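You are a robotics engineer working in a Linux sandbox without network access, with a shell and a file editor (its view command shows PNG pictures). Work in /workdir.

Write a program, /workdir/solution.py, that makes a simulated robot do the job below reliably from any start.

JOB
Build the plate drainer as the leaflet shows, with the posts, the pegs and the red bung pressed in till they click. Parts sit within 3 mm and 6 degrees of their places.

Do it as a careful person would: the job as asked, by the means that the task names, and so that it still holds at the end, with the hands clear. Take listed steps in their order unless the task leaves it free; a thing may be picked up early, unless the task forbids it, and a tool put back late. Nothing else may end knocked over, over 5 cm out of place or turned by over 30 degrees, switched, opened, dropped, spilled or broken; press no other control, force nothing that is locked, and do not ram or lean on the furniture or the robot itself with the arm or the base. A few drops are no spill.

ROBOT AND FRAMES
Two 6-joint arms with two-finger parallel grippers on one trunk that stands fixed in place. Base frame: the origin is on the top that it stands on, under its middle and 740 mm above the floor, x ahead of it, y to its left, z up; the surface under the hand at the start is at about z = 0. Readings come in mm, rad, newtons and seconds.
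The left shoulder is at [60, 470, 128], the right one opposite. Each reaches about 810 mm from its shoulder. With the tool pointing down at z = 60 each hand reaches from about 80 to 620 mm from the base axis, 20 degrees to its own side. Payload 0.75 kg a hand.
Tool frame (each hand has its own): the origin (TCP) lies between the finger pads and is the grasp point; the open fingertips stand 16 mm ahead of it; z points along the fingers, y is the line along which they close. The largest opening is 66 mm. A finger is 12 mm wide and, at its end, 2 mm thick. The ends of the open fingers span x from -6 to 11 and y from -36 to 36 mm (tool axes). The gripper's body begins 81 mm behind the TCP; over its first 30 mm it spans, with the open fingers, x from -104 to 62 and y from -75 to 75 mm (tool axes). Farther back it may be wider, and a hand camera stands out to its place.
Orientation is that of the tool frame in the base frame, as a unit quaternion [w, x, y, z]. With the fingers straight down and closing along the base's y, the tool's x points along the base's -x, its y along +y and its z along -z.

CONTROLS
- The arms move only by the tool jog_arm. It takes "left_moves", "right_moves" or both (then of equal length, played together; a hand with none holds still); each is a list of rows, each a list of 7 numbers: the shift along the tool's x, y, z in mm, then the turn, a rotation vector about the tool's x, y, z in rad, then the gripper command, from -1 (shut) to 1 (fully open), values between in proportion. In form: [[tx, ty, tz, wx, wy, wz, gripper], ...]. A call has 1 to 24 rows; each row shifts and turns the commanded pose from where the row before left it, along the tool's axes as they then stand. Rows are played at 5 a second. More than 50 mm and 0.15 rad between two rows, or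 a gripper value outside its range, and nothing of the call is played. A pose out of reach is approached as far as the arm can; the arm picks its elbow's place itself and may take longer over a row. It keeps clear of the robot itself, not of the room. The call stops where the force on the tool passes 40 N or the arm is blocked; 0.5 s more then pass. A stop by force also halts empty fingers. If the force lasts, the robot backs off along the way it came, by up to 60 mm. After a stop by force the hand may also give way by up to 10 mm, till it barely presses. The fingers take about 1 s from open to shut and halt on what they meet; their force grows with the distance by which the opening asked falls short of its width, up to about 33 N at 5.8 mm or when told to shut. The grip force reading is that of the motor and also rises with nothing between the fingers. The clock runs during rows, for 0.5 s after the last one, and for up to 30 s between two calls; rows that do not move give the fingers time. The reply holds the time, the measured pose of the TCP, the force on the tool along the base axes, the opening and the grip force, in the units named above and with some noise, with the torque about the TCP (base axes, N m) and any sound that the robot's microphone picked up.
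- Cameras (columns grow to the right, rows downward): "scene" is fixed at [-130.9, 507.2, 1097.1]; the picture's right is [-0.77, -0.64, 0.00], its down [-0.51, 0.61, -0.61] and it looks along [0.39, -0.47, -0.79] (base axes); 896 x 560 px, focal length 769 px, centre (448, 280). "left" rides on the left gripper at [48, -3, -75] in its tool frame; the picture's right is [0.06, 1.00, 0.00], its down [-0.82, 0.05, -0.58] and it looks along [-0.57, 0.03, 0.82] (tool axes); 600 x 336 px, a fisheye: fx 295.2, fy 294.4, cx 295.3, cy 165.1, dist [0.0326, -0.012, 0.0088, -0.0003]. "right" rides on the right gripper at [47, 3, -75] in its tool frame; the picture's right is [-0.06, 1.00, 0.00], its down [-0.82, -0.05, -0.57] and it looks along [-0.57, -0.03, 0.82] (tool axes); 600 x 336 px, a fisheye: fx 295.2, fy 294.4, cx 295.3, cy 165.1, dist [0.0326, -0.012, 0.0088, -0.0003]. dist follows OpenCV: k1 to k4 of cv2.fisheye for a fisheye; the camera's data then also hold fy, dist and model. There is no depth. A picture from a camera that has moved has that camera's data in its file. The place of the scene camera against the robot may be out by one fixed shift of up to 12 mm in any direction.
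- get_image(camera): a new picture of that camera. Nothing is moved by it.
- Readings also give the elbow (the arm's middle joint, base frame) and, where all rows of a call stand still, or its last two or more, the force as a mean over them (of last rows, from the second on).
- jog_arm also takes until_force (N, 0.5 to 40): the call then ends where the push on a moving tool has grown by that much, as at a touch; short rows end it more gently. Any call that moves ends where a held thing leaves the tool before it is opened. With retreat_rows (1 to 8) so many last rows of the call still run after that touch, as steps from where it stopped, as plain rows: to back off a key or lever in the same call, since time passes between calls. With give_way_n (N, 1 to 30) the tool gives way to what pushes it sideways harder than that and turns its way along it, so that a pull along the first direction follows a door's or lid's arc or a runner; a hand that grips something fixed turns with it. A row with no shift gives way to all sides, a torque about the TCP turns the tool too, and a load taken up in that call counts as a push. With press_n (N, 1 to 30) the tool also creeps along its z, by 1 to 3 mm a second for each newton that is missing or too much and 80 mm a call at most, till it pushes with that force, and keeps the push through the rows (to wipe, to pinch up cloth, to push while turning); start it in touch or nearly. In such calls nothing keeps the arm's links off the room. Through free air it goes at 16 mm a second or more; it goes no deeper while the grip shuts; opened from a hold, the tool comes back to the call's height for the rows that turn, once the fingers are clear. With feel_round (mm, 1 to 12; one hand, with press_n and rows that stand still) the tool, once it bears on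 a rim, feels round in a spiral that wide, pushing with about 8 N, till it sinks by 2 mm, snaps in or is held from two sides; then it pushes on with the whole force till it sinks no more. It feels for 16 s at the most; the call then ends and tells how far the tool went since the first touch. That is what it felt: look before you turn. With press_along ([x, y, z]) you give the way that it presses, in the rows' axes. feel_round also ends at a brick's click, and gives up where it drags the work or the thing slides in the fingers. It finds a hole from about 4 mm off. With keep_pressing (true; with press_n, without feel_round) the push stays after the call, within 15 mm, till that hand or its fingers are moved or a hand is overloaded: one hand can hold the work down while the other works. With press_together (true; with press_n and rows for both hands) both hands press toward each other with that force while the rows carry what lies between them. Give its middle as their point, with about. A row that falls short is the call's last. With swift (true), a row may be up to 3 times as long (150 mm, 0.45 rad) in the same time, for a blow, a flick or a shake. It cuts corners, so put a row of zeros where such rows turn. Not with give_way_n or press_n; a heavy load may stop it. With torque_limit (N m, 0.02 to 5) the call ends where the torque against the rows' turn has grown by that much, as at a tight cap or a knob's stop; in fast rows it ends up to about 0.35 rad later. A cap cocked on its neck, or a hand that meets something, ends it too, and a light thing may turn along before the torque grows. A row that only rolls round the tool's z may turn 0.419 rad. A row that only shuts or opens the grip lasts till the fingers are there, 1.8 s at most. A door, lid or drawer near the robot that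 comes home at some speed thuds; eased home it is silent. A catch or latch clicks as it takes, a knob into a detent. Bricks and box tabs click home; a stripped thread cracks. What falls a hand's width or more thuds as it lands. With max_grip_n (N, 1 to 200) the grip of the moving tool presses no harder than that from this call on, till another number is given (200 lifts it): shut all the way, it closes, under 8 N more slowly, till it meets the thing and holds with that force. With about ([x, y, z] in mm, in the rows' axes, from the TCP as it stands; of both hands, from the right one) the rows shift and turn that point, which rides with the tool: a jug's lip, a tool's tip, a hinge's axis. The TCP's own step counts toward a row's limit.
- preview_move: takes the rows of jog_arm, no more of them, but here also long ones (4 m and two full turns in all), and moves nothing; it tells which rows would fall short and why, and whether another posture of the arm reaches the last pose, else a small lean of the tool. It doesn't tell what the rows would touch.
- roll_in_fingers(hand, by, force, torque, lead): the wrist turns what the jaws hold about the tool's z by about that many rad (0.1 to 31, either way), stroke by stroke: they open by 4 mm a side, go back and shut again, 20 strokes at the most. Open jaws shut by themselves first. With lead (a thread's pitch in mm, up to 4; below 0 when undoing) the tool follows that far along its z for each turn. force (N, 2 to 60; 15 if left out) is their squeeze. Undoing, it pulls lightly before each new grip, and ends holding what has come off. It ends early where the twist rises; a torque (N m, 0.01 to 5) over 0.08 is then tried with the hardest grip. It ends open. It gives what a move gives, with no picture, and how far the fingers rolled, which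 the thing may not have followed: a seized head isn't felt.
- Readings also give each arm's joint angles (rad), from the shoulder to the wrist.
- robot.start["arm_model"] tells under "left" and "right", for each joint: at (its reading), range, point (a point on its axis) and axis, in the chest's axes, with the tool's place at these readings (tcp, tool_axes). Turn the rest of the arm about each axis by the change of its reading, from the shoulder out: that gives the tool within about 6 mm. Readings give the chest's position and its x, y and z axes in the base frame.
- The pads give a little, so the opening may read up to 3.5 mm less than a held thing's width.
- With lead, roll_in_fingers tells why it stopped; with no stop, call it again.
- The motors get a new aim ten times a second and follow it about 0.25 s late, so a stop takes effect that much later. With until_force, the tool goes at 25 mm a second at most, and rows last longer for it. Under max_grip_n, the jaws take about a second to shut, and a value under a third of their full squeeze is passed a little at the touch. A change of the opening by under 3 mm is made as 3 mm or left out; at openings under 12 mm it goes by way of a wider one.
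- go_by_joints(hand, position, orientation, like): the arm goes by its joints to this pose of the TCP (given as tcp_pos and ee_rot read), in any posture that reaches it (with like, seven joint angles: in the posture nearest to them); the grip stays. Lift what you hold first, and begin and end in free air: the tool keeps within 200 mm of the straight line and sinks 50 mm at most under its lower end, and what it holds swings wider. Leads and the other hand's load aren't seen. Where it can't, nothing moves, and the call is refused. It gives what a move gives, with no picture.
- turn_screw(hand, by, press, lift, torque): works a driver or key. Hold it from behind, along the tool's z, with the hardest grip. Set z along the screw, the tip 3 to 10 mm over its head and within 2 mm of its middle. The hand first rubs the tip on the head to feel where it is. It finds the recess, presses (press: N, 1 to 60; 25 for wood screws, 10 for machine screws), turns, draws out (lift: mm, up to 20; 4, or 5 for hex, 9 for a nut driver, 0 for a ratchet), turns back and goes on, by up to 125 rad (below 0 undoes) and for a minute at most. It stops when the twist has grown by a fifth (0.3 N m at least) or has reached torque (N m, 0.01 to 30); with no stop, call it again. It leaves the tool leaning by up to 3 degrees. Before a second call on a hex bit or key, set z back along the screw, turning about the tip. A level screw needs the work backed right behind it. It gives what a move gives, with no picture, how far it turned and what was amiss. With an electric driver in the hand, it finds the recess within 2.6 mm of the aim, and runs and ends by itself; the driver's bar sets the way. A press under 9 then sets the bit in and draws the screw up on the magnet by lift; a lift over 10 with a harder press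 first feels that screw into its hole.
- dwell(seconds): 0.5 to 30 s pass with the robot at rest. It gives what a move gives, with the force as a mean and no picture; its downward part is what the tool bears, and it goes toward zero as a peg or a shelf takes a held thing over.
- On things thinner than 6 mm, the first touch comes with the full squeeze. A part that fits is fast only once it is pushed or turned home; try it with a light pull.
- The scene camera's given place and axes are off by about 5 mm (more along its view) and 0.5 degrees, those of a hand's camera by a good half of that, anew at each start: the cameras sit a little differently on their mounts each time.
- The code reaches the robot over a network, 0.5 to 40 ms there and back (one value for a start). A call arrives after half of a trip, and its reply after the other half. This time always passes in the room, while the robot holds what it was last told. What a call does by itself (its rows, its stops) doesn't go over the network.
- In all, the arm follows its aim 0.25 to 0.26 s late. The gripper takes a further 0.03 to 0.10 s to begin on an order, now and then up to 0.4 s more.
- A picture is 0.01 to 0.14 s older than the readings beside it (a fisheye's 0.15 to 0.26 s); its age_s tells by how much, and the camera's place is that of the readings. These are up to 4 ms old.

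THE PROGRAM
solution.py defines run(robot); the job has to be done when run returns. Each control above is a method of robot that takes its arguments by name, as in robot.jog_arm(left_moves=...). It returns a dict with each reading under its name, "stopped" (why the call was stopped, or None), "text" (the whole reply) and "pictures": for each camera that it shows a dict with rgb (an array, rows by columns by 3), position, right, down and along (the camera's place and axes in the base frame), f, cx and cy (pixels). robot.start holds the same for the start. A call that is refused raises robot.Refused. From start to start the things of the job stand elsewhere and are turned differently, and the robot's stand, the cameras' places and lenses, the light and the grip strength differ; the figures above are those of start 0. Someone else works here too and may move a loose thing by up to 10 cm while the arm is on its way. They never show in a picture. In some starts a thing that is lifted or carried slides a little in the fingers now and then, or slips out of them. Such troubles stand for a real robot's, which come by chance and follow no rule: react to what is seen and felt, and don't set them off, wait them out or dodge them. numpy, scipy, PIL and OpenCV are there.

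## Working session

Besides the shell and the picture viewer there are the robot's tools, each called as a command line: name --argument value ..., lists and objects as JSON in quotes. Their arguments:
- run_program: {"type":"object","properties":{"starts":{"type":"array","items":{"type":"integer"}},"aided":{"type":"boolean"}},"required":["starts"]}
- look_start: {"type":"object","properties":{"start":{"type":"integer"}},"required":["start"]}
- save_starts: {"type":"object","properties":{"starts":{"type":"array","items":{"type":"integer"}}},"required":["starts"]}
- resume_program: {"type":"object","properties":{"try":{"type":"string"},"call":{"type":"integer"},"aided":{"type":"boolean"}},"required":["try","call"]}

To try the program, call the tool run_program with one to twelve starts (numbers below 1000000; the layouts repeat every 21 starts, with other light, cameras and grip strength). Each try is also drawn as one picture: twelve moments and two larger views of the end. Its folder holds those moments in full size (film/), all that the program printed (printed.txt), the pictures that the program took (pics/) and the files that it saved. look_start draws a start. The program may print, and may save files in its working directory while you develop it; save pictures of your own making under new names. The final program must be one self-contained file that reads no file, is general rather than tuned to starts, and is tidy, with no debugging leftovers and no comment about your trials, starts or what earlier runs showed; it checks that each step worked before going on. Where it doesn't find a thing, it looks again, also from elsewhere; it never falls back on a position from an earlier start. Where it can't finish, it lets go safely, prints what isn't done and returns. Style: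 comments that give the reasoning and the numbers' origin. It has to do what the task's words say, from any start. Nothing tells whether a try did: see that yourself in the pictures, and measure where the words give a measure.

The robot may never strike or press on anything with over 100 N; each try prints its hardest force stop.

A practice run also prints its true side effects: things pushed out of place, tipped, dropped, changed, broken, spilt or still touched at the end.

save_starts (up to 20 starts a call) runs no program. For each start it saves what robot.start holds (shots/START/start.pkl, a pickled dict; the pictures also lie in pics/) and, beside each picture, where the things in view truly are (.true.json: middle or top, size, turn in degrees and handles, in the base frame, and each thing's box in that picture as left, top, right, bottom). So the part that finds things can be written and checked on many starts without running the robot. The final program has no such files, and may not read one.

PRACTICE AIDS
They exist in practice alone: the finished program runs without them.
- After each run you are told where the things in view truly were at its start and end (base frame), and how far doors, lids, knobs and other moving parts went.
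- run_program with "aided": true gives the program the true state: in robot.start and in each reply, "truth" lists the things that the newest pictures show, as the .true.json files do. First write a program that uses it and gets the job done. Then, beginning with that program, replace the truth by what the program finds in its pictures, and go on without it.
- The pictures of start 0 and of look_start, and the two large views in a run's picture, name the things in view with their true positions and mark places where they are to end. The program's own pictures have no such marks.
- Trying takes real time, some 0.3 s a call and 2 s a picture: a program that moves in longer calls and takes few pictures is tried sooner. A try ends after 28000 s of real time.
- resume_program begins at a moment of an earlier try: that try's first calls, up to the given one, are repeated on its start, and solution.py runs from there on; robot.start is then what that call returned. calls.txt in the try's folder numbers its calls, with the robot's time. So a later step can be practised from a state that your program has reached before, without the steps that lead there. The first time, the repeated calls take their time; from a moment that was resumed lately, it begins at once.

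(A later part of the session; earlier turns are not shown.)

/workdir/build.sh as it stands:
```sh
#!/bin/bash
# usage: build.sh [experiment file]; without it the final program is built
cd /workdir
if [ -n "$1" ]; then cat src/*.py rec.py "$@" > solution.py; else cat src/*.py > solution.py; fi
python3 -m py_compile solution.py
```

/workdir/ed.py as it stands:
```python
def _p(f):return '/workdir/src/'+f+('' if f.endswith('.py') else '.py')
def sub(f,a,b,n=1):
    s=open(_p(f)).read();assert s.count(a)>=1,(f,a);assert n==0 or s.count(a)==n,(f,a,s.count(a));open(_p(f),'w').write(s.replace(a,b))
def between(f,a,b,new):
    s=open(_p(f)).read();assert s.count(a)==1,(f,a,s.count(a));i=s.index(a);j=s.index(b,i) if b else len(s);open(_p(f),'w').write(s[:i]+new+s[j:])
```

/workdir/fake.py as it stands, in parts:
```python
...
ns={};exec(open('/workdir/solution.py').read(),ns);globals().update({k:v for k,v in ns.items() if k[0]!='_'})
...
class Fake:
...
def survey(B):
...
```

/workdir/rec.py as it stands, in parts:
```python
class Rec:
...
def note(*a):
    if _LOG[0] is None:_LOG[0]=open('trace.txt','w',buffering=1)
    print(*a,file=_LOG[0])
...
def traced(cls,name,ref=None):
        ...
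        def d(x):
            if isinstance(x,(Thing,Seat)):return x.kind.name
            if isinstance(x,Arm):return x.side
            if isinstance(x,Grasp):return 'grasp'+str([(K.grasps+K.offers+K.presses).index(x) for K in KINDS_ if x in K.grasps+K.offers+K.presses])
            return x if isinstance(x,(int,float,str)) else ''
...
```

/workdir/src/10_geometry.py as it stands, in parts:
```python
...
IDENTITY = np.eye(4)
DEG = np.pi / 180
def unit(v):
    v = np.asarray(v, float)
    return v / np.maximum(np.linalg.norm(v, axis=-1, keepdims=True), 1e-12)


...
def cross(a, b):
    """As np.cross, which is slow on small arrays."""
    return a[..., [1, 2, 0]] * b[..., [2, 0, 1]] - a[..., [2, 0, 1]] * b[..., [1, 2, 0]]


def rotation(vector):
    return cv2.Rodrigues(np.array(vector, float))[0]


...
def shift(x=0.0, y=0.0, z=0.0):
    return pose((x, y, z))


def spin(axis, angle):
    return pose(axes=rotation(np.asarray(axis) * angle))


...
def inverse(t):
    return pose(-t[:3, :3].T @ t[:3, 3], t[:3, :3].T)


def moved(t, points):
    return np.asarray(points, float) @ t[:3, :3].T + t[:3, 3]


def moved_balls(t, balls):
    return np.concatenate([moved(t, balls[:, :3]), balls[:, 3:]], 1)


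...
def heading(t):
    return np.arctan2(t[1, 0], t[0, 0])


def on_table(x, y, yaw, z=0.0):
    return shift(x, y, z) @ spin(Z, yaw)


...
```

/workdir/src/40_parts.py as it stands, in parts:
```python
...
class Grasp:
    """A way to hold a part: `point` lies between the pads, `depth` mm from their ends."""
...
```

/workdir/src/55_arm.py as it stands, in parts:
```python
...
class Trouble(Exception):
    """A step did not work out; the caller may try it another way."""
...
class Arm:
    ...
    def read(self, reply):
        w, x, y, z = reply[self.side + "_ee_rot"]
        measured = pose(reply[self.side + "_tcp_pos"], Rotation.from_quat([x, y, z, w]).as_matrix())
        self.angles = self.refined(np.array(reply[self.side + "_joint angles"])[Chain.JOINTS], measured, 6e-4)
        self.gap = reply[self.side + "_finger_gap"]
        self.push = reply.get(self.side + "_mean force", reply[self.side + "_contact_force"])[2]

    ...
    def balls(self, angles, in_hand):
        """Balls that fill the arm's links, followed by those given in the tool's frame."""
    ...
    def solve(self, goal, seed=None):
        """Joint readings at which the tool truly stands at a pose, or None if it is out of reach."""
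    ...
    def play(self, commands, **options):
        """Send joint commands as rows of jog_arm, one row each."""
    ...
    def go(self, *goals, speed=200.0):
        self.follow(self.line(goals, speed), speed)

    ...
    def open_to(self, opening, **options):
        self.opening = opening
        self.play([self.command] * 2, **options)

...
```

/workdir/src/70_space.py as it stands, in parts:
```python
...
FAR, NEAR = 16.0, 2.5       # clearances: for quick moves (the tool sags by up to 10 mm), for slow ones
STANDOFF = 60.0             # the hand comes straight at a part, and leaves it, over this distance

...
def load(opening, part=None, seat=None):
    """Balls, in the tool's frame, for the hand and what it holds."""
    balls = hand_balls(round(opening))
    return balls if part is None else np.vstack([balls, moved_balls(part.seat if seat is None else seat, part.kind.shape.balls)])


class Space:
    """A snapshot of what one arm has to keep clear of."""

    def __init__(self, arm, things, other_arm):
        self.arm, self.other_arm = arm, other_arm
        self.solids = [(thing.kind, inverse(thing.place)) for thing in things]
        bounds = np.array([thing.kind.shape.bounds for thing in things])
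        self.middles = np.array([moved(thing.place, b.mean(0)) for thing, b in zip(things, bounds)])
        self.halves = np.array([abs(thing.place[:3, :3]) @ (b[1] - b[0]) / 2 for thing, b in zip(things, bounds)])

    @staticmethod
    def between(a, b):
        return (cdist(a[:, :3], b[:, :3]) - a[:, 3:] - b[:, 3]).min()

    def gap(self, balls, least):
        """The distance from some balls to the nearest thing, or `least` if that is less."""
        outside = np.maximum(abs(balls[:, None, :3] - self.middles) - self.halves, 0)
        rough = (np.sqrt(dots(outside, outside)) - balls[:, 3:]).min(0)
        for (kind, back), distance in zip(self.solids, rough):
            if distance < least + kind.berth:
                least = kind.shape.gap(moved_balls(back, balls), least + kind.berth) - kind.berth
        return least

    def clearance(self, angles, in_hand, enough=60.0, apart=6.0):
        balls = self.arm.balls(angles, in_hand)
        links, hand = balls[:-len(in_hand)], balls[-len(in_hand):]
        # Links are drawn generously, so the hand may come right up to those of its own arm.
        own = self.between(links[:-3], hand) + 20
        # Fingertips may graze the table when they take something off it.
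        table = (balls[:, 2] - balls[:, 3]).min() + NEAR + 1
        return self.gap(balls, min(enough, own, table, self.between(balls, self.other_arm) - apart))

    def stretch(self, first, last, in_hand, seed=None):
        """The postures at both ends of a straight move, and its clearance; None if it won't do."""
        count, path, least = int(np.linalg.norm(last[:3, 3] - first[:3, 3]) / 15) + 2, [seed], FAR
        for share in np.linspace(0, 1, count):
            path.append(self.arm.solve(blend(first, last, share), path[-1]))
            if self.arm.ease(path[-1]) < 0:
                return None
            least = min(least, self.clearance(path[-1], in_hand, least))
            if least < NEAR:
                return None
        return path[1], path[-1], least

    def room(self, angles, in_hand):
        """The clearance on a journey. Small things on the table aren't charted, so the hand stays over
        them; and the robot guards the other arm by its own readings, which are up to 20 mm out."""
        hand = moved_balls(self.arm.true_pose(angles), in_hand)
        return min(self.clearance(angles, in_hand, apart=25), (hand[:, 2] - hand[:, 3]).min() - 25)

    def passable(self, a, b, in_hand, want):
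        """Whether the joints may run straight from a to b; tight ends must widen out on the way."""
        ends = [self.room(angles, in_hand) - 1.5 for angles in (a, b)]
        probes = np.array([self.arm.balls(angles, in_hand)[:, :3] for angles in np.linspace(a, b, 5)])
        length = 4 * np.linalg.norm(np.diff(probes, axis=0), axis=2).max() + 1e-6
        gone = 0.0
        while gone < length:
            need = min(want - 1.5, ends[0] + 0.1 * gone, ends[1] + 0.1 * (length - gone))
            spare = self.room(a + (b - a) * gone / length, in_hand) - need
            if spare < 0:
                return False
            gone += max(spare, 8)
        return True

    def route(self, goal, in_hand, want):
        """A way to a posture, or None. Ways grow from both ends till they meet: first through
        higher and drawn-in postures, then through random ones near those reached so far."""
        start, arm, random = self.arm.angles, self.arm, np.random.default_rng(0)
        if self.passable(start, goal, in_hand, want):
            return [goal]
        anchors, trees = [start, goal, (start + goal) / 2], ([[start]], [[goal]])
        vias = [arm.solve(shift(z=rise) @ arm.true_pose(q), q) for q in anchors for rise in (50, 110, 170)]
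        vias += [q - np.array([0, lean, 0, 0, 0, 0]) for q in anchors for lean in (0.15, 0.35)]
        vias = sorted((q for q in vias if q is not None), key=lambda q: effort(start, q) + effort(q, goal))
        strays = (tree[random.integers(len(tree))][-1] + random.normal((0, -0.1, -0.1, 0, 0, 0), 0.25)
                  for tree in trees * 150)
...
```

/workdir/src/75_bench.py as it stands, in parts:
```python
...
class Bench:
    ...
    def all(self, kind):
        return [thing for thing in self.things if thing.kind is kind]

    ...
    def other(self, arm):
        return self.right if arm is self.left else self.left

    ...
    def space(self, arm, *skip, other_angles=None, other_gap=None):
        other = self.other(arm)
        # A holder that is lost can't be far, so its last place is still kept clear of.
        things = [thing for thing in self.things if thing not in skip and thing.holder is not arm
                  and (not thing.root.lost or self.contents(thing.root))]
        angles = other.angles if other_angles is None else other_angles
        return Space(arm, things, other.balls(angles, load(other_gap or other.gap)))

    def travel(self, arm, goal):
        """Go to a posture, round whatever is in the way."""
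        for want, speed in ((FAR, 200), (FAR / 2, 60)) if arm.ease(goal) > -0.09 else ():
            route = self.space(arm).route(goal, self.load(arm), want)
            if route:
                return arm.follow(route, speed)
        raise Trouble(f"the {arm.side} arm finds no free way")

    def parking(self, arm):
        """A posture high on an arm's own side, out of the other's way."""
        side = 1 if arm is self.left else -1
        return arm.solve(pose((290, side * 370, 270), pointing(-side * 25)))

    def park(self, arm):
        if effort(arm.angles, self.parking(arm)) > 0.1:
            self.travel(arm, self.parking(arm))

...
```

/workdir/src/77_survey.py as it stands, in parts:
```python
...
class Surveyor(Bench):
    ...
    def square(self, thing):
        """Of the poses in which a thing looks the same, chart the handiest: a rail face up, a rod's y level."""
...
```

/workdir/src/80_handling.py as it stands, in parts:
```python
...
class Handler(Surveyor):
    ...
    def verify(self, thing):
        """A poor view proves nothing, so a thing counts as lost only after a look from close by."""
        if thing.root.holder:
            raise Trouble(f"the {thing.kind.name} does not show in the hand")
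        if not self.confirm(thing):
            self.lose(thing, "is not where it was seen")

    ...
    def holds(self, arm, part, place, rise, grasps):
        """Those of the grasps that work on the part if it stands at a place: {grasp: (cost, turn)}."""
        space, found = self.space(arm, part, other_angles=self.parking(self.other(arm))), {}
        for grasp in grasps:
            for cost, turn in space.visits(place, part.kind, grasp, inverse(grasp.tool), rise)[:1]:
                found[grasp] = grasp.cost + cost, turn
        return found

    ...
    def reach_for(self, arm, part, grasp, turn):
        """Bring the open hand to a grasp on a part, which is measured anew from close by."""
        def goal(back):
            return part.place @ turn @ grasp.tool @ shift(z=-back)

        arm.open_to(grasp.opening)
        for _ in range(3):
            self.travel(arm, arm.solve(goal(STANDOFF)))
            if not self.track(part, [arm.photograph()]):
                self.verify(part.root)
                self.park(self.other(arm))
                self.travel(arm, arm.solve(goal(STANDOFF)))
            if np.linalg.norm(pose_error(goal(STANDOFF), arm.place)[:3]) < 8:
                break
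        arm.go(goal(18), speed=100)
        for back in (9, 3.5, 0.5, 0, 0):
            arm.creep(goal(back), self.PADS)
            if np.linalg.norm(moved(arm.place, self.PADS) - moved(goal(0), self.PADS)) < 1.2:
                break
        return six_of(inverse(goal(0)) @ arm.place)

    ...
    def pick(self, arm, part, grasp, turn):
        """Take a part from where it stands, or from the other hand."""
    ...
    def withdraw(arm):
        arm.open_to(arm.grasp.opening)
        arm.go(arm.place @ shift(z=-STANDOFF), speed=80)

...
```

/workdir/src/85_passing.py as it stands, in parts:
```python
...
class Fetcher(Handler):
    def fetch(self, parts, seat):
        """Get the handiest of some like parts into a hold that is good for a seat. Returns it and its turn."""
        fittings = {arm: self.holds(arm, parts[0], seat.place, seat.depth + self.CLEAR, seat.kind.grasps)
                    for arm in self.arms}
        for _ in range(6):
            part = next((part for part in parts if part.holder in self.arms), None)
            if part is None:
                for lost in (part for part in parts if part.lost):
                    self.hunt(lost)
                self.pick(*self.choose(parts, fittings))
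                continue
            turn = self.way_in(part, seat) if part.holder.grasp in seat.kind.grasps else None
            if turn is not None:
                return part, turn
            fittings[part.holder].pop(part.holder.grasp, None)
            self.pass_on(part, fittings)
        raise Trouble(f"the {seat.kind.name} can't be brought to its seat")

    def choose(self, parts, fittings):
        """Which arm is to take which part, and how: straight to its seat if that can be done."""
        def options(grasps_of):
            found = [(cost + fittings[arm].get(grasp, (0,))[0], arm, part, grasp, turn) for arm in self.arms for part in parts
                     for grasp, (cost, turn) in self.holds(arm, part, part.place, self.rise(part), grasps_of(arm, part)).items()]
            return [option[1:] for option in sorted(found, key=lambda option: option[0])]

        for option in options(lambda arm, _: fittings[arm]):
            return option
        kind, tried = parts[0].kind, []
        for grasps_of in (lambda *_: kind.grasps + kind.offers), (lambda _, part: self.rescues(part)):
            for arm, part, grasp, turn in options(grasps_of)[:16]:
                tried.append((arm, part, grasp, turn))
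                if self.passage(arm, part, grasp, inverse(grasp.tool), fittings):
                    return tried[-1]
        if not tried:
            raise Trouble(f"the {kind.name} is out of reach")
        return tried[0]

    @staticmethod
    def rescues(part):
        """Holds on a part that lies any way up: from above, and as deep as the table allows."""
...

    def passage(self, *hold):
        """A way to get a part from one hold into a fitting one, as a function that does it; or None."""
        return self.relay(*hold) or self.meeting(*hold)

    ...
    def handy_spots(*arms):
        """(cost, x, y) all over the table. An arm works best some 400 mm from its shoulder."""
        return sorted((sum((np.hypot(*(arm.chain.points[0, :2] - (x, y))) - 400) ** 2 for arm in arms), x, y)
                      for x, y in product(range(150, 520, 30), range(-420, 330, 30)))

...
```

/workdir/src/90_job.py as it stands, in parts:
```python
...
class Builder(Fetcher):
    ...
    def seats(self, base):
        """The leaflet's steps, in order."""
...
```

```bash
cd /workdir && cat > e.py <<'E'
from ed import *
sub('80_handling','''                self.verify(part.root)
                self.park(self.other(arm))
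''','''                self.verify(part.root)
                self.park(self.other(arm))
                arm.open_to(grasp.opening)
''')
sub('85_passing','''                self.pick(*self.choose(parts, fittings))
                continue
''','''                choice = self.choose(parts, fittings)
                self.pick(*choice) if choice else self.shove(parts[0])
                continue
''')
sub('85_passing','''straight to its seat if that can be done."""''','''straight to its seat if that can be done. None if no arm can."""''')
sub('85_passing','''        if not tried:
            raise Trouble(f"the {kind.name} is out of reach")
        return tried[0]
''','''        return tried[0] if tried else None
''')
sub('85_passing','''    def passage(self, *hold):''','''    @staticmethod
    def pushed(part, point, stroke):
        """Where a part comes to lie that a finger takes along at one point: the farther that point
        is from its middle, measured by the part's own spread, the more it turns."""
        shape, place, step = part.kind.shape, part.place, stroke / 8
        spread_squared = moved(place, shape.balls[:, :3])[:, :2].var(0).sum()
        for at in point + np.outer(range(8), step):
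            lever = (at - moved(place, shape.middle)) * (1, 1, 0)
            place = shift(*at + step) @ spin(Z, cross(lever, step)[2] / (lever @ lever + spread_squared)) @ shift(*-at) @ place
        return place

    def shoves(self, part):
        """(arm, poise, stroke, place): ways to push a loose part with the shut fingers, the one that
        leaves it with most room first."""
        shape, shut, back, found = part.kind.shape, load(0), inverse(part.place), []
        spaces = {arm: self.space(arm, part, other_angles=self.parking(self.other(arm))) for arm in self.arms}

        def room(place):
            return spaces[self.right].gap(moved_balls(place, shape.balls), 80)

        points = moved(part.place, shape.balls[:, :3])
        for point, angle in product(np.random.default_rng(0).choice(points[points[:, 2] > 4], 30), np.arange(12) * 30 * DEG):
            way = rotation(Z * angle) @ X
            start = point - 16 * way - min(10, point[2] - 3) * Z
            poises = [Grasp(start, 0, 0, yaw, pitch, spare=0, frame=back) for pitch in (0, 25) for yaw in range(0, 360, 45)]
            poises = [poise for poise in poises if shape.gap(moved_balls(poise.tool, shut), 4) >= 4]
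            for length in (25, 50) if poises else ():
                halfway, place = (self.pushed(part, point, share * length * way) for share in (0.5, 1))
                if min(room(halfway), room(place)) > min(room(part.place), 3) - 1:
                    found.append((room(place), poises, (length + 10) * way, place))
        for (_, poises, stroke, place), arm in product(sorted(found, key=lambda push: -push[0]), self.arms):
            for poise in poises:
                tool = part.place @ poise.tool
                if all(spaces[arm].stretch(first, last, shut) for first, last in (
                        (tool, tool @ shift(z=-STANDOFF)), (tool, shift(*stroke) @ tool),
                        (shift(*stroke) @ tool, shift(*stroke) @ tool @ shift(z=-STANDOFF)))):
                    yield arm, poise, stroke, place
                    break

    def shove(self, part):
        """Push a part that no grasp can get at to where one can, or else more into the open."""
        options, grasps = [], part.kind.grasps + part.kind.offers + self.rescues(part)
        for option in islice(self.shoves(part), 0 if part.holder else 60):
            options.append(option)
            if any(self.holds(arm, part, option[3], self.CLEAR + 10, grasps) for arm in self.arms):
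                options = [option]
                break
        if not options:
            raise Trouble(f"the {part.kind.name} is out of reach")
        arm, arm.grasp, stroke, place = options[0]
        self.park(self.other(arm))
        self.reach_for(arm, part, arm.grasp, IDENTITY)
        part.seat, part.lost = place, True
        arm.go(shift(*stroke) @ arm.place, speed=30)
        arm.go(shift(*-8 * unit(stroke)) @ arm.place, speed=30)
        self.withdraw(arm)

    def passage(self, *hold):''')
E
python3 e.py; ./build.sh none.py
cat > t26.py <<'E'
"""t26.py kind-index.. : planner coverage for fallen parts"""
import sys,os
args=sys.argv[1:];sys.argv=['x','quick']
src=open('/workdir/fake.py').read().split("if __name__=='__main__':")[0];exec(src)
os.makedirs('/tmp/t26_%d'%os.getpid());os.chdir('/tmp/t26_%d'%os.getpid());ns['note']=lambda *a:None;ns['snap']=lambda *a:None
def setup(k,layout):
    global n;n=layout;B=Builder(ns['Rec'](Fake(n)));base=B.survey();S=list(B.seats(base))
    for s in S[:k]:
        p=[p for p in B.all(s.kind) if p not in B.fitted][0];p.holder,p.seat=s.holder,s.where;B.fitted.append(p)
    for a in B.arms:B.park(a)
    return B,S[k]
def scatter(B,part,r,far,rest=None):
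    c=part.place[:2,3].copy();h=heading(part.place);part.holder=None;part.taken=True
    sp=Space(B.right,[t for t in B.things if t is not part],None)
    for i in range(999):
        j=r.integers(len(part.kind.rests)) if rest is None else rest;rail='rail' in part.kind.name
        p=on_table(*(c+r.normal(size=2)*far),h+r.normal()*.25 if rail else r.uniform(-np.pi,np.pi))@part.kind.rests[j]
        b=moved_balls(p,part.kind.shape.balls)
        if all(t.kind.shape.gap(moved_balls(inverse(t.place),b),1)>.5 for t in B.things if t is not part) and b[:,0].min()>0:part.seat=p;return j
def plan(B,part,seat):
    F={a:B.holds(a,part,seat.place,seat.depth+B.CLEAR,seat.kind.grasps) for a in B.arms};pre=''
    for _ in range(4):
        c=B.choose([part],F)
        if c:break
        try:B.shove(part)
        except Trouble as e:print(e);return pre+'REACH'
        pre+='S';part.lost=False
    else:return pre+'REACH'
    arm,_,g,turn=c
    if g in F[arm]:return pre+'direct'
    p=B.passage(arm,part,g,inverse(g.tool),F)
    return pre+('nopass' if p is None else p.func.__name__)
if __name__=='__main__':
  import collections
  for a in args:
    k,far,rest,cnt=(a.split(',')+[None]*3)[:4];k=int(k);far=float(far or 40);rest=int(rest) if rest else None;C=collections.Counter();t0=time.time()
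    for i in range(int(cnt or 21)):
        r=np.random.default_rng(i);B,seat=setup(k,i%21);parts=[p for p in B.all(seat.kind) if p not in B.fitted];part=parts[r.integers(len(parts))]
        j=scatter(B,part,r,far,rest);B.square(part);p0=part.place;t1=time.time();o=plan(B,part,seat);C[j,o]+=1
        if 'REACH' in o:print('  ',seat.kind.name,i,'rest',j,o,moved(p0,part.kind.shape.middle).round(),moved(part.place,part.kind.shape.middle).round(),'z',part.place[:3,2].round(1),'x',part.place[:3,0].round(1),round(time.time()-t1),flush=True)
    print(seat.kind.name,sorted(C.items()),round(time.time()-t0),flush=True)
E
pgrep -f rp.py; (timeout 560 python3 t26.py 9,40,2 > /tmp/a.txt 2>&1 &) ; timeout 560 python3 t26.py 17,25,0,42 17,25,1 > /tmp/b.txt 2>&1; sleep 100; cat /tmp/a.txt /tmp/b.txt
```

```text
21488
   caddy 9 rest 2 SSSSREACH [ 518. -482.   29.] [ 478. -481.   29.] z [ 0.9 -0.3  0. ] x [ 0. -0. -1.] 22
   caddy 15 rest 2 SSSSREACH [ 299. -518.   29.] [ 276. -483.   29.] z [-0.1 -1.   0. ] x [-0. -0. -1.] 34
   caddy 18 rest 2 SSSSREACH [ 376. -588.   29.] [ 438. -567.   29.] z [-0.3 -1.   0. ] x [-0. -0. -1.] 19
caddy [((2, 'SSSSREACH'), 3), ((2, 'SSSg'), 1), ((2, 'SSg'), 3), ((2, 'Sg'), 9), ((2, 'g'), 5)] 204
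the short rail is out of reach
   short rail 16 rest 0 SSREACH [645. 171.   5.] [666. 160.   5.] z [0. 0. 1.] x [0.3 1.  0. ] 22
the short rail is out of reach
   short rail 31 rest 0 SREACH [521. -67.   5.] [519. -92.   5.] z [0. 0. 1.] x [0.2 1.  0. ] 7
short rail [((0, 'SREACH'), 1), ((0, 'SSREACH'), 1), ((0, 'Sdirect'), 1), ((0, 'direct'), 29), ((0, 'g'), 10)] 95
the short rail is out of reach
   short rail 10 rest 1 SREACH [ 496. -102.   10.] [ 503. -115.   10.] z [ 1.  -0.1  0. ] x [0.1 1.  0. ] 8
the short rail is out of reach
   short rail 16 rest 1 SSREACH [645. 171.  10.] [666. 160.  10.] z [ 1.  -0.3  0. ] x [0.3 1.  0. ] 11
short rail [((1, 'SREACH'), 1), ((1, 'SSREACH'), 1), ((1, 'Shand_over'), 2), ((1, 'hand_over'), 17)] 70
```

```bash
cd /workdir && cat > e.py <<'E'
from ed import *
sub('85_passing','''                    found.append((room(place), poises, (length + 10) * way, place))
        for (_, poises, stroke, place), arm in product(sorted(found, key=lambda push: -push[0]), self.arms):''','''                    far = min(abs(np.linalg.norm(moved(place, shape.middle) - arm.chain.points[0]) - HANDY) for arm in self.arms)
                    found.append((far / 2 - room(place), poises, (length + 10) * way, place))
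        for (_, poises, stroke, place), arm in product(sorted(found, key=lambda push: push[0]), self.arms):''')
sub('85_passing','''        leaves it with most room first."""''','''        leaves it with most room and nearest to hand first."""''')
sub('85_passing','''        """(cost, x, y) all over the table. An arm works best some 400 mm from its shoulder."""
        return sorted((sum((np.hypot(*(arm.chain.points[0, :2] - (x, y))) - 400) ** 2''','''        """(cost, x, y) all over the table."""
        return sorted((sum((np.hypot(*(arm.chain.points[0, :2] - (x, y))) - HANDY) ** 2''')
sub('70_space','''STANDOFF = 60.0 ''','''HANDY = 400.0               # an arm works best this far from its shoulder
STANDOFF = 60.0 ''')
E
python3 e.py; ./build.sh none.py; timeout 300 python3 t26.py 17,25,0,42 | tail -4
cat >> drop.py <<'E'
TIPS={}
_pick3=Handler.pick
def _pick4(B,arm,part,*a):
    k=part.kind.name;d=TIPS[k].pop(0) if TIPS.get(k) and not part.taken else None
    _pick3(B,arm,part,*a)
    if d:
        for s in (1,-1,.7,-.7):
            with suppress(Trouble):
                B.travel(arm,arm.solve(shift(*d[:3])@arm.place@spin(X,s*d[3]*DEG)));break
        note('DROP',k,part.place[:3,3]);arm.open_to(arm.grasp.width+20);arm.play([arm.command]*3);arm.open_to(0);raise Trouble('test drop')
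Handler.pick=_pick4
traced(Fetcher,'shove')
E
cat > plan.py <<'E'
_run0=run
def run(robot):
    global PLAN
    r=np.random.default_rng(int(abs(robot.start['left_tcp_pos'][0]*10+robot.start['right_tcp_pos'][1]*1000)))
    PLAN=[7,8,9]
    TIPS.update({'caddy':[(r.uniform(-30,0),r.uniform(0,30),70,35)]})
    _run0(robot)
E
./build.sh drop.py plan.py; pgrep -f rp.py
```

```text
   short rail 16 rest 0 SSREACH [645. 171.   5.] [666. 160.   5.] z [0. 0. 1.] x [0.3 1.  0. ] 10
the short rail is out of reach
   short rail 31 rest 0 SREACH [521. -67.   5.] [519. -92.   5.] z [0. 0. 1.] x [0.2 1.  0. ] 5
short rail [((0, 'SREACH'), 1), ((0, 'SSREACH'), 1), ((0, 'Sg'), 1), ((0, 'direct'), 29), ((0, 'g'), 10)] 52
```

run_program --starts '[3,4,12,16]' --aided true

```text
start 3: the program ran to its end; ended at 466 s after 231 calls; force stops 0; side effects: none; picture: runs/022_start3/film.png
truly, at the start (base frame, mm): drainer base middle [397.0, -180.0, 16.0], turned -81.0 degrees; plate hoop middle [344.0, 192.0, 52.0], turned -97.0 degrees; plate hoop middle [340.0, 162.0, 52.0], turned -97.0 degrees; plate hoop middle [337.0, 133.0, 52.0], turned -97.0 degrees; plate hoop middle [333.0, 103.0, 52.0], turned -97.0 degrees; plate hoop middle [329.0, 73.0, 52.0], turned -97.0 degrees; plate hoop middle [326.0, 43.0, 52.0], turned -97.0 degrees; spoon caddy middle [468.0, -448.0, 43.0], turned -99.0 degrees; caddy divider middle [348.0, 222.0, 81.0], turned -7.0 degrees; long rail middle [230.0, -6.0, 5.0], turned -95.0 degrees; short rail middle [127.0, 226.0, 5.0], turned -143.0 degrees; long rail middle [107.0, -179.0, 5.0], turned 73.0 degrees; short rail middle [588.0, 134.0, 5.0], turned -175.0 degrees; drain bung middle [166.0, 5.0, 13.0], turned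 -39.0 degrees; corner post middle [334.0, -396.0, 60.0], turned -110.0 degrees; corner post middle [319.0, -439.0, 60.0], turned -110.0 degrees
truly, at the end (base frame, mm): drainer base middle [397.0, -180.0, 16.0], turned -81.0 degrees; plate hoop middle [344.0, 192.0, 52.0], turned -97.0 degrees; plate hoop middle [340.0, 162.0, 52.0], turned -97.0 degrees; plate hoop middle [337.0, 133.0, 52.0], turned -97.0 degrees; plate hoop middle [333.0, 103.0, 52.0], turned -97.0 degrees; plate hoop middle [329.0, 73.0, 52.0], turned -97.0 degrees; plate hoop middle [326.0, 43.0, 52.0], turned -97.0 degrees; spoon caddy middle [380.0, -274.0, 51.0], turned -81.0 degrees; caddy divider middle [348.0, 222.0, 81.0], turned -7.0 degrees; long rail middle [230.0, -6.0, 5.0], turned -95.0 degrees; short rail middle [127.0, 226.0, 5.0], turned -143.0 degrees; long rail middle [107.0, -179.0, 5.0], turned 73.0 degrees; short rail middle [588.0, 134.0, 5.0], turned -175.0 degrees; drain bung middle [166.0, 5.0, 13.0], turned -39.0 degrees; corner post middle [334.0, -396.0, 60.0], turned -110.0 degrees; corner post middle [318.0, -439.0, 60.0], turned -110.0 degrees
Fitting a caddy: test drop.
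real 710 rss 281 cpu 184

start 4: the program ran to its end; ended at 555 s after 419 calls; force stops 0; side effects: none; picture: runs/022_start4/film.png
truly, at the start (base frame, mm): drainer base middle [409.0, -158.0, 16.0], turned -93.0 degrees; plate hoop middle [289.0, 186.0, 52.0], turned -82.0 degrees; plate hoop middle [293.0, 156.0, 52.0], turned -82.0 degrees; plate hoop middle [297.0, 126.0, 52.0], turned -82.0 degrees; plate hoop middle [301.0, 97.0, 52.0], turned -82.0 degrees; plate hoop middle [305.0, 67.0, 52.0], turned -82.0 degrees; plate hoop middle [309.0, 37.0, 52.0], turned -82.0 degrees; spoon caddy middle [429.0, -413.0, 43.0], turned -14.0 degrees; caddy divider middle [285.0, 216.0, 81.0], turned 8.0 degrees; long rail middle [161.0, -245.0, 5.0], turned -103.0 degrees; short rail middle [446.0, 134.0, 5.0], turned -91.0 degrees; long rail middle [366.0, -535.0, 5.0], turned -2.0 degrees; short rail middle [631.0, 123.0, 5.0], turned 28.0 degrees; drain bung middle [162.0, 39.0, 13.0], turned 54.0 degrees; corner post middle [281.0, -358.0, 60.0], turned -91.0 degrees; corner post middle [280.0, -403.0, 60.0], turned -91.0 degrees
truly, at the end (base frame, mm): drainer base middle [409.0, -158.0, 16.0], turned -94.0 degrees; plate hoop middle [289.0, 186.0, 52.0], turned -82.0 degrees; plate hoop middle [293.0, 156.0, 52.0], turned -82.0 degrees; plate hoop middle [297.0, 126.0, 52.0], turned -82.0 degrees; plate hoop middle [301.0, 97.0, 52.0], turned -82.0 degrees; plate hoop middle [305.0, 67.0, 52.0], turned -82.0 degrees; plate hoop middle [309.0, 37.0, 52.0], turned -82.0 degrees; spoon caddy middle [370.0, -246.0, 51.0], turned -94.0 degrees; caddy divider middle [285.0, 216.0, 81.0], turned 8.0 degrees; long rail middle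 [161.0, -245.0, 5.0], turned -103.0 degrees; short rail middle [446.0, 134.0, 5.0], turned -91.0 degrees; long rail middle [366.0, -535.0, 5.0], turned -2.0 degrees; short rail middle [631.0, 123.0, 5.0], turned 28.0 degrees; drain bung middle [162.0, 39.0, 13.0], turned 54.0 degrees; corner post middle [281.0, -358.0, 60.0], turned -91.0 degrees; corner post middle [280.0, -403.0, 60.0], turned -91.0 degrees
Fitting a caddy: test drop.
Fitting a caddy: the caddy does not go in.
real 920 rss 257 cpu 121

start 12: the program ran to its end; ended at 491 s after 253 calls; force stops 0; side effects: none; picture: runs/022_start12/film.png
truly, at the start (base frame, mm): drainer base middle [368.0, -169.0, 16.0], turned -89.0 degrees; plate hoop middle [328.0, 175.0, 52.0], turned -87.0 degrees; plate hoop middle [330.0, 145.0, 52.0], turned -87.0 degrees; plate hoop middle [332.0, 115.0, 52.0], turned -87.0 degrees; plate hoop middle [334.0, 85.0, 52.0], turned -87.0 degrees; plate hoop middle [335.0, 55.0, 52.0], turned -87.0 degrees; plate hoop middle [337.0, 25.0, 52.0], turned -87.0 degrees; spoon caddy middle [388.0, -457.0, 43.0], turned 131.0 degrees; caddy divider middle [327.0, 205.0, 81.0], turned 3.0 degrees; long rail middle [237.0, -53.0, 5.0], turned -91.0 degrees; short rail middle [433.0, 108.0, 5.0], turned -98.0 degrees; long rail middle [87.0, -214.0, 5.0], turned -105.0 degrees; short rail middle [504.0, 17.0, 5.0], turned 86.0 degrees; drain bung middle [227.0, 145.0, 13.0], turned -133.0 degrees; corner post middle [255.0, -402.0, 60.0], turned -106.0 degrees; corner post middle [242.0, -445.0, 60.0], turned -106.0 degrees
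truly, at the end (base frame, mm): drainer base middle [368.0, -169.0, 16.0], turned -89.0 degrees; plate hoop middle [328.0, 175.0, 52.0], turned -87.0 degrees; plate hoop middle [330.0, 145.0, 52.0], turned -87.0 degrees; plate hoop middle [332.0, 115.0, 52.0], turned -87.0 degrees; plate hoop middle [334.0, 85.0, 52.0], turned -87.0 degrees; plate hoop middle [335.0, 55.0, 52.0], turned -87.0 degrees; plate hoop middle [337.0, 25.0, 52.0], turned -87.0 degrees; spoon caddy middle [338.0, -259.0, 51.0], turned 91.0 degrees; caddy divider middle [327.0, 205.0, 81.0], turned 3.0 degrees; long rail middle [237.0, -53.0, 5.0], turned -91.0 degrees; short rail middle [433.0, 108.0, 5.0], turned -98.0 degrees; long rail middle [87.0, -214.0, 5.0], turned -105.0 degrees; short rail middle [504.0, 17.0, 5.0], turned 86.0 degrees; drain bung middle [227.0, 145.0, 13.0], turned -133.0 degrees; corner post middle [254.0, -401.0, 60.0], turned -106.0 degrees; corner post middle [241.0, -445.0, 60.0], turned -106.0 degrees
Fitting a caddy: test drop.
real 754 rss 260 cpu 196

start 16: the program ran to its end; ended at 342 s after 199 calls; force stops 0; side effects: none; picture: runs/022_start16/film.png
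truly, at the start (base frame, mm): drainer base middle [393.0, -195.0, 16.0], turned -93.0 degrees; plate hoop middle [356.0, 181.0, 52.0], turned -92.0 degrees; plate hoop middle [355.0, 151.0, 52.0], turned -92.0 degrees; plate hoop middle [353.0, 121.0, 52.0], turned -92.0 degrees; plate hoop middle [352.0, 91.0, 52.0], turned -92.0 degrees; plate hoop middle [351.0, 61.0, 52.0], turned -92.0 degrees; plate hoop middle [350.0, 31.0, 52.0], turned -92.0 degrees; spoon caddy middle [531.0, -538.0, 43.0], turned -114.0 degrees; caddy divider middle [357.0, 211.0, 81.0], turned -2.0 degrees; long rail middle [199.0, -5.0, 5.0], turned -84.0 degrees; short rail middle [448.0, 236.0, 5.0], turned 94.0 degrees; long rail middle [121.0, -195.0, 5.0], turned 100.0 degrees; short rail middle [629.0, 145.0, 5.0], turned 39.0 degrees; drain bung middle [234.0, 179.0, 13.0], turned 42.0 degrees; corner post middle [303.0, -429.0, 60.0], turned -89.0 degrees; corner post middle [304.0, -474.0, 60.0], turned -89.0 degrees
truly, at the end (base frame, mm): drainer base middle [393.0, -195.0, 16.0], turned -93.0 degrees; plate hoop middle [356.0, 181.0, 52.0], turned -92.0 degrees; plate hoop middle [355.0, 151.0, 52.0], turned -92.0 degrees; plate hoop middle [353.0, 121.0, 52.0], turned -92.0 degrees; plate hoop middle [352.0, 91.0, 52.0], turned -92.0 degrees; plate hoop middle [351.0, 61.0, 52.0], turned -92.0 degrees; plate hoop middle [350.0, 31.0, 52.0], turned -92.0 degrees; spoon caddy middle [357.0, -283.0, 51.0], turned -93.0 degrees; caddy divider middle [357.0, 211.0, 81.0], turned -2.0 degrees; long rail middle [199.0, -5.0, 5.0], turned -84.0 degrees; short rail middle [448.0, 236.0, 5.0], turned 94.0 degrees; long rail middle [121.0, -195.0, 5.0], turned 100.0 degrees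; short rail middle [629.0, 145.0, 5.0], turned 39.0 degrees; drain bung middle [234.0, 179.0, 13.0], turned 42.0 degrees; corner post middle [301.0, -429.0, 60.0], turned -90.0 degrees; corner post middle [301.0, -474.0, 60.0], turned -90.0 degrees
Fitting a caddy: the caddy is not where it was seen.
real 508 rss 260 cpu 103
```

```bash
cd /workdir && for s in 3 4 12 16; do echo == $s; n=$(grep -n "install caddy" runs/022_start$s/trace.txt | cut -d: -f1); tail -n +$n runs/022_start$s/trace.txt | grep "^> \(shove\|pick\|set_down\|fit\|hunt\|lay\|confirm\)\|^FOUND\|^! \|^< lower" | cut -c1-130 | head -30; done
```

```text
== 3
> pick right caddy grasp[0]  #167 t=316.2 cpu=112
> hunt caddy #182 t=338.8 cpu=113
FOUND caddy [ 414.43 -546.39   42.35] z axis [0. 0. 1.] x axis [0.49 0.87 0.  ]
> pick right caddy grasp[9]  #199 t=394.9 cpu=181
> fit caddy caddy  #208 t=438.5 cpu=182
< lower [-0.61  0.3  -0.09]
== 4
> pick right caddy grasp[0]  #151 t=211.8 cpu=29
> hunt caddy #166 t=234.3 cpu=30
FOUND caddy [ 425.35 -337.78   48.96] z axis [-0.11  0.92  0.38] x axis [-0.99 -0.12 -0.  ]
> pick right caddy grasp[17]  #183 t=284.5 cpu=101
> fit caddy caddy  #192 t=325.7 cpu=101
< lower [ 0.47  0.21 13.51]
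< lower [ 0.08 -0.19 14.01]
< lower [-0.77 -1.64  1.85]
< lower [ 1.01 -0.07 11.71]
< lower [-0.85 -0.11 12.92]
< lower [-0.15  1.03 12.86]
< lower [-0.58 -0.13 13.85]
< lower [-0.77 -0.32 13.79]
< lower [-0.52 -0.78 13.62]
< lower [ 0.17  0.35 13.29]
< lower [ 0.27 -0.28 14.61]
< lower [-0.11  0.57  8.7 ]
!  fit the caddy does not go in
> fit caddy caddy  #390 t=517.3 cpu=118
< lower [ 1.06  0.02 -0.57]
== 12
> pick right caddy grasp[0]  #125 t=186.1 cpu=27
> hunt caddy #140 t=210.4 cpu=28
FOUND caddy [ 313.97 -510.41   35.8 ] z axis [-0.47 -0.88  0.  ] x axis [ 0.88 -0.47  0.  ]
> pick right caddy grasp[]  #157 t=262.7 cpu=109
> lay_down caddy #166 t=302.3 cpu=110
> set_down caddy  #166 t=302.3 cpu=110
> hunt caddy #179 t=321.7 cpu=111
FOUND caddy [155.23  85.02  35.8 ] z axis [0.01 1.   0.  ] x axis [-1.    0.01 -0.  ]
> pick left caddy grasp[4]  #196 t=376.2 cpu=191
> set_down caddy  #206 t=422.3 cpu=192
> pick right caddy grasp[0]  #218 t=443.6 cpu=194
> fit caddy caddy  #228 t=460.2 cpu=194
< lower [ 0.58 -0.27  0.19]
== 16
> pick right caddy grasp[9]  #131 t=192.9 cpu=31
> confirm caddy #143 t=211.3 cpu=31
!  pick the caddy is not where it was seen
> hunt caddy #150 t=220.4 cpu=32
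FOUND caddy [ 569.8  -464.21   42.35] z axis [0. 0. 1.] x axis [0.4  0.91 0.  ]
> pick right caddy grasp[0]  #166 t=271.2 cpu=100
> fit caddy caddy  #175 t=310.8 cpu=101
< lower [-0.14  0.09  0.37]
```

```bash
cd /workdir && n=$(grep -n "fit caddy caddy  #192" runs/022_start4/trace.txt | cut -d: -f1); tail -n +$n runs/022_start4/trace.txt | head -95 | cut -c1-125 | grep -v "base n=" ; n=$(grep -n "grasp.9." runs/022_start16/trace.txt | head -1| cut -d: -f1); tail -n +$n runs/022_start16/trace.txt | head -12 | cut -c1-125
```

```text
> fit caddy caddy  #192 t=325.7 cpu=101
> watch caddy  #194 t=332.9 cpu=102
< watch [ 1.43  0.84  1.09 -1.33  0.67  1.54]
   [196] l caddy n=114 s=0.80 [0.2 0.6 0.6] [-0.4  0.6  0.3] 
   [197] r caddy n=138 s=0.64 [-0.7 -0.4  0.7] [-0.2  0.4  0.1] 
> lower caddy  caddy -1.5 #198 t=338.9 cpu=103
    198 [ 0.9 -0.1 13.2  0.9 -0.1 13.3] F [0.2 0.1 3.4] gap 2.3 lag [ 0  7  5  4 -4  3] 
    199 [ 0.5 -0.5  9.1  0.3 -0.4  8.7] F [0.9 0.3 2.2] gap 2.3 lag [-2  7  4  3 -3 -6] 
    200 [-0.6 -0.5  6.2 -0.7 -0.4  6.3] F [1.1 1.1 3.2] gap 2.3 lag [-3  4  7  0 -4 -4] 
    201 [ 0.1 -0.3  4.8 -0.  -0.3  4.9] F [-0.3 -0.7  2. ] gap 2.3 lag [-2  4  9 -3 -7 -2] 
    202 [0.5 0.2 1.2 0.4 0.2 1.3] F [0.6 0.5 4.4] gap 2.3 lag [ 0  6  6 -3 -4 -1] 
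    203 [ 0.8 -0.2 -0.6  0.7 -0.2 -0.4] F [-0.9 -1.6  7.9] gap 2.3 lag [ 4  7  6 -3 -6  3] 
> press right 12 2.5 #204 t=345.5 cpu=103
    204 [ 0.3  0.2 -0.   0.1 -0.1  0. ] F [ 1.1  0.2 12.6] gap 2.3 lag [ 3 14 11 -1 -3  3] 
    205 [ 0.4  0.2  0.   0.1 -0.1  0. ] F [1.9 1.  4.4] gap 2.3 lag [ 3  0  1 -2  0  3] 
< lower [ 0.47  0.21 13.51]
   [208] l caddy n=114 s=0.75 [0.9 0.2 0.2] [-0.5 -0.   0.1] 
   [209] r caddy n=138 s=0.58 [ 0.1 -0.5  0.2] [-0.3 -0.1 -0.1] 
> lower caddy  caddy -1.5 #210 t=349.8 cpu=104
    210 [ 1.  -0.5 14.7  1.  -0.5 14.4] F [-5.6 -5.8 -2. ] gap 2.3 lag [-3  6 -3  2  0 -3] 
    211 [ 0.7  0.2 14.1  0.7  0.2 13.7] F [1.7 1.3 2.9] gap 2.3 lag [-3  6  8  6 -8 -5] 
    212 [-0.6  0.1 10.1 -0.6  0.  10.3] F [1.1 0.7 3.2] gap 2.3 lag [-2  5 11  0 -8  0] 
    213 [0.  0.2 6.4 0.  0.2 6.6] F [0.  1.1 2.4] gap 2.3 lag [ 0  5  7 -3 -4  3] 
    214 [0.2 0.1 4.7 0.2 0.1 4.8] F [0.6 1.3 3.7] gap 2.3 lag [ 3  5  8 -3 -5  3] 
    215 [ 0.1 -0.2  0.3  0.2 -0.2  0.5] F [2.2 1.  2.6] gap 2.3 lag [ 4 10 -2 -4  6  5] 
    216 [ 0.1 -0.2  0.   0.  -0.2  0.2] F [-5.5 -5.5 -1.4] gap 2.3 lag [ 3 11 -8 -4  3  3] 
    217 [-0.   0.8  0.3 -0.3  1.  -0.3] F [0.  0.4 9.9] gap 2.3 lag [-1 12  7  4 -4 -7] 
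> press right 12 2.5 #218 t=358.2 cpu=104
    218 [ 0.4  0.2 -0.2  0.  -0.1  0.5] F [-2.7 -2.4 10.9] gap 2.3 lag [ 0 12  9  3 -1  7] 
    219 [ 0.5  0.3 -0.3  0.  -0.2  0.4] F [-0.4 -1.7 14.2] gap 2.3 lag [ 0 15 11  4  1  8] 
    220 [ 0.4  0.5 -0.3  0.1 -0.1 -0.1] F [-4.2 -4.1  2.1] gap 2.3 lag [ 0 -1  1  2  2  3] 
< lower [ 0.08 -0.19 14.01]
   [223] l caddy n=114 s=0.71 [ 0.4  0.3 -0. ] [-0.4  0.5  0.3] 
   [224] r caddy n=138 s=0.59 [-1.7 -0.7  0.1] [-0.5  1.  -0. ] 
> lower caddy  caddy -1.5 #225 t=363.7 cpu=105
    225 [-1.5 -0.8 10.9 -1.9 -0.5 11.3] F [-5.9 -4.3 -2.9] gap 2.3 lag [ 0  4 -3  2  3  3] 
    226 [-1.   1.2  8.9 -0.8  1.1  8.8] F [0.9 0.4 3.5] gap 2.3 lag [-3  2 10  0 -2 -1] 
    227 [-0.2  0.2  6.6 -0.   0.   6.5] F [0.7 2.  1.3] gap 2.3 lag [-2  5  5  3 -2  3] 
    228 [ 0.6 -0.2  4.1  0.4 -0.1  4. ] F [-1.2 -1.6  2.1] gap 2.3 lag [-2  6  4  3 -2 -2] 
    229 [-0.5 -0.4  2.2 -0.6 -0.3  2.7] F [2.5 1.  3. ] gap 2.3 lag [ 0  5  5 -4  0  0] 
    230 [-0.1 -0.4  1.6  0.1 -0.6  1.6] F [0.4 0.3 1.1] gap 2.3 lag [ 0  6  3  0 -1  3] 
    231 [-0.4 -0.1  1.6 -0.4 -0.2  1.6] F [-5.  -3.4  0.1] gap 2.3 lag [-3  7 -6  2 -1  1] 
    232 [-0.2  0.3  0.7 -0.4  0.5  0.6] F [0.9 1.1 2. ] gap 2.3 lag [-2  7  8  2 -4 -2] 
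    233 [ 0.2 -0.  -1.4 -0.   0.1 -1.4] F [1.4 1.9 5.3] gap 2.3 lag [-2  9  5  2 -3 -5] 
    234 [-0.9  0.9 -3.5 -1.   1.  -3.6] F [-0.7 -0.2  9. ] gap 2.3 lag [-2 17  8  1 -5 -3] 
> press right 12 2.5 #235 t=374.0 cpu=105
    235 [-1.1  0.1 -2.4 -0.2  0.2  0.3] F [-1.6  0.2 10.8] gap 2.7 lag [-4 11  7  2 -1  0] 
    236 [-2.1  0.4 -4.7 -0.3  0.5  0.4] F [-3.  -0.2 11.3] gap 3.0 lag [-7  9  7  1 -2  2] 
    237 [-1.9  0.2 -4.8 -0.3  0.5  0.3] F [-2.2  0.7  5.5] gap 3.0 lag [-8 -3 -1  0 -6  4] 
    238 [ -1.1  -2.2 -12.2  -0.7  -2.5 -12.1] F [-3.1 -1.2 12.6] gap 3.4 lag [-6 14  4 -4 -8  4] 
> press right 12 2.5 #239 t=378.3 cpu=105
    239 [ 0.6  0.2  0.4 -0.2 -0.2 -0.1] F [-6.4 -3.6  3.8] gap 3.4 lag [-5 -5 -3  2 -4 -3] 
< lower [-0.77 -1.64  1.85]
> press right 12 1.1520362824357335 #240 t=379.5 cpu=105
    240 [ 0.2 -0.1  0.   0.  -0.   0.1] F [-3.5 -0.8 10.2] gap 3.4 lag [-5  4  3  2 -4  0] 
    241 [ 0.1 -0.2 -0.3  0.   0.   0.1] F [-4.7 -1.9 11.2] gap 3.4 lag [-4  7  6  2 -4  1] 
    242 [ 0.3 -0.1 -0.4  0.   0.   0. ] F [-4.6 -2.1  5.6] gap 3.4 lag [-4 -5 -2  1 -3  2] 
> shows_in caddy caddy 4  #243 t=382.9 cpu=105
   [243] l caddy n=98 s=0.49 [ 1.2 12.4  7.2] [ 9.   0.2 -0.1] 
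   [244] r caddy n=124 s=0.68 [ 0.1 10.6  7.3] [ 8.7  0.1 -0.6] 
< shows_in False
> watch caddy  #246 t=385.3 cpu=106
< watch [ 1.23  0.67  0.94 -0.21  0.87  0.22]
   [248] l caddy n=171 s=0.54 [  1.8 -10.3  -6. ] [-7.5 -0.3  0.2] 
   [249] r caddy n=141 s=0.56 [ 0.8 -9.8 -5.2] [-7.2 -0.5  0.6] 
> lower caddy  caddy -1.5 #250 t=388.6 cpu=107
    250 [3.  2.4 8.9 3.2 2.3 6. ] F [-6.3 -4.9 -1.3] gap 2.3 lag [ 3  4 -4  1  4  0] 
    251 [1.2 0.8 4.7 0.8 1.1 4.3] F [-6.8 -4.1 -2.1] gap 2.3 lag [ 0  7 -8  3  5 -5] 
    252 [1.1 0.5 3.8 1.  0.6 3.6] F [-6.8 -4.7 -2.6] gap 2.3 lag [ 3  5 -3  5 -1 -3] 
    253 [-0.9 -0.6  2.1 -0.4 -1.   2.4] F [0.1 0.8 2.7] gap 2.3 lag [ 2  4  9 -2 -8  7] 
    254 [ 0.1  0.8  1.3 -0.   0.9  1.2] F [1.4 1.1 2.3] gap 2.3 lag [2 5 5 0 1 0] 
    255 [0.3 0.8 0.8 0.2 0.8 0.6] F [0.9 0.4 3.3] gap 2.3 lag [ 2  7 10  3 -7 -4] 
    256 [ 1.2 -0.3 -1.9  0.8  0.1 -2. ] F [ 0.4 -1.2  5.2] gap 2.3 lag [ 2  7  7  3 -6 -9] 
    257 [ 0.4  2.7 -2.3  0.1  3.  -2.3] F [ 0.2 -0.7 17.5] gap 2.3 lag [  7  15  16   0 -14   0] 
> press right 12 2.5 #258 t=397.0 cpu=107
    258 [ 0.7  0.1 -0.2  0.1 -0.3  0.2] F [ 2.  -0.   4.8] gap 2.3 lag [  4 -11  -8   3   3   2] 
< lower [ 1.01 -0.07 11.71]
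   [261] l caddy n=172 s=0.50 [ 1.2 -1.8  0.1] [-1.6 -0.4 -0.7] 
   [262] r caddy n=138 s=0.56 [-0.7 -1.6  0.4] [-1.4  0.2 -0.1] 
> lower caddy  caddy -1.5 #263 t=400.2 cpu=108
    263 [-1.8  0.2  8.7 -1.5 -0.1  9.1] F [8.  5.7 0.2] gap 2.3 lag [  1 -19  11  -5  -5   7] 
    264 [-1.6 -0.9  6.6 -1.2 -1.2  6.9] F [ 7.   6.  -0.1] gap 2.3 lag [  0 -16   8  -5  -6   5] 
    265 [-0.1 -0.2  4.7 -0.3 -0.1  4.5] F [6.3 5.8 0.3] gap 2.3 lag [ -4 -13   2   1   2  -4] 
> pick right caddy grasp[9]  #131 t=192.9 cpu=31
> reach_for right caddy grasp[9]  #132 t=198.2 cpu=31
   [134] r caddy n=161 s=0.71 [ 0.3  1.7 -1.4] [ 0.3 -0.1 -0.5] 
< reach_for [-0.31  0.   -0.55  0.    0.01 -0.  ]
> confirm caddy #143 t=211.3 cpu=31
   [145] r caddy n=242 s=0.03 [ 1.7 -0.9  0.2] [-1.3  0.2  0.5] REJECTED
   [147] r caddy n=237 s=0.04 [-0.2 -0.1 -0.3] [ 1.  -1.1 -0.5] REJECTED
   [149] r caddy n=195 s=0.01 [ 0.3 -0.1 -0.2] [0.  1.  0.1] REJECTED
< confirm False
!  pick the caddy is not where it was seen
> recover #150 t=220.4 cpu=32
> hunt caddy #150 t=220.4 cpu=32
```

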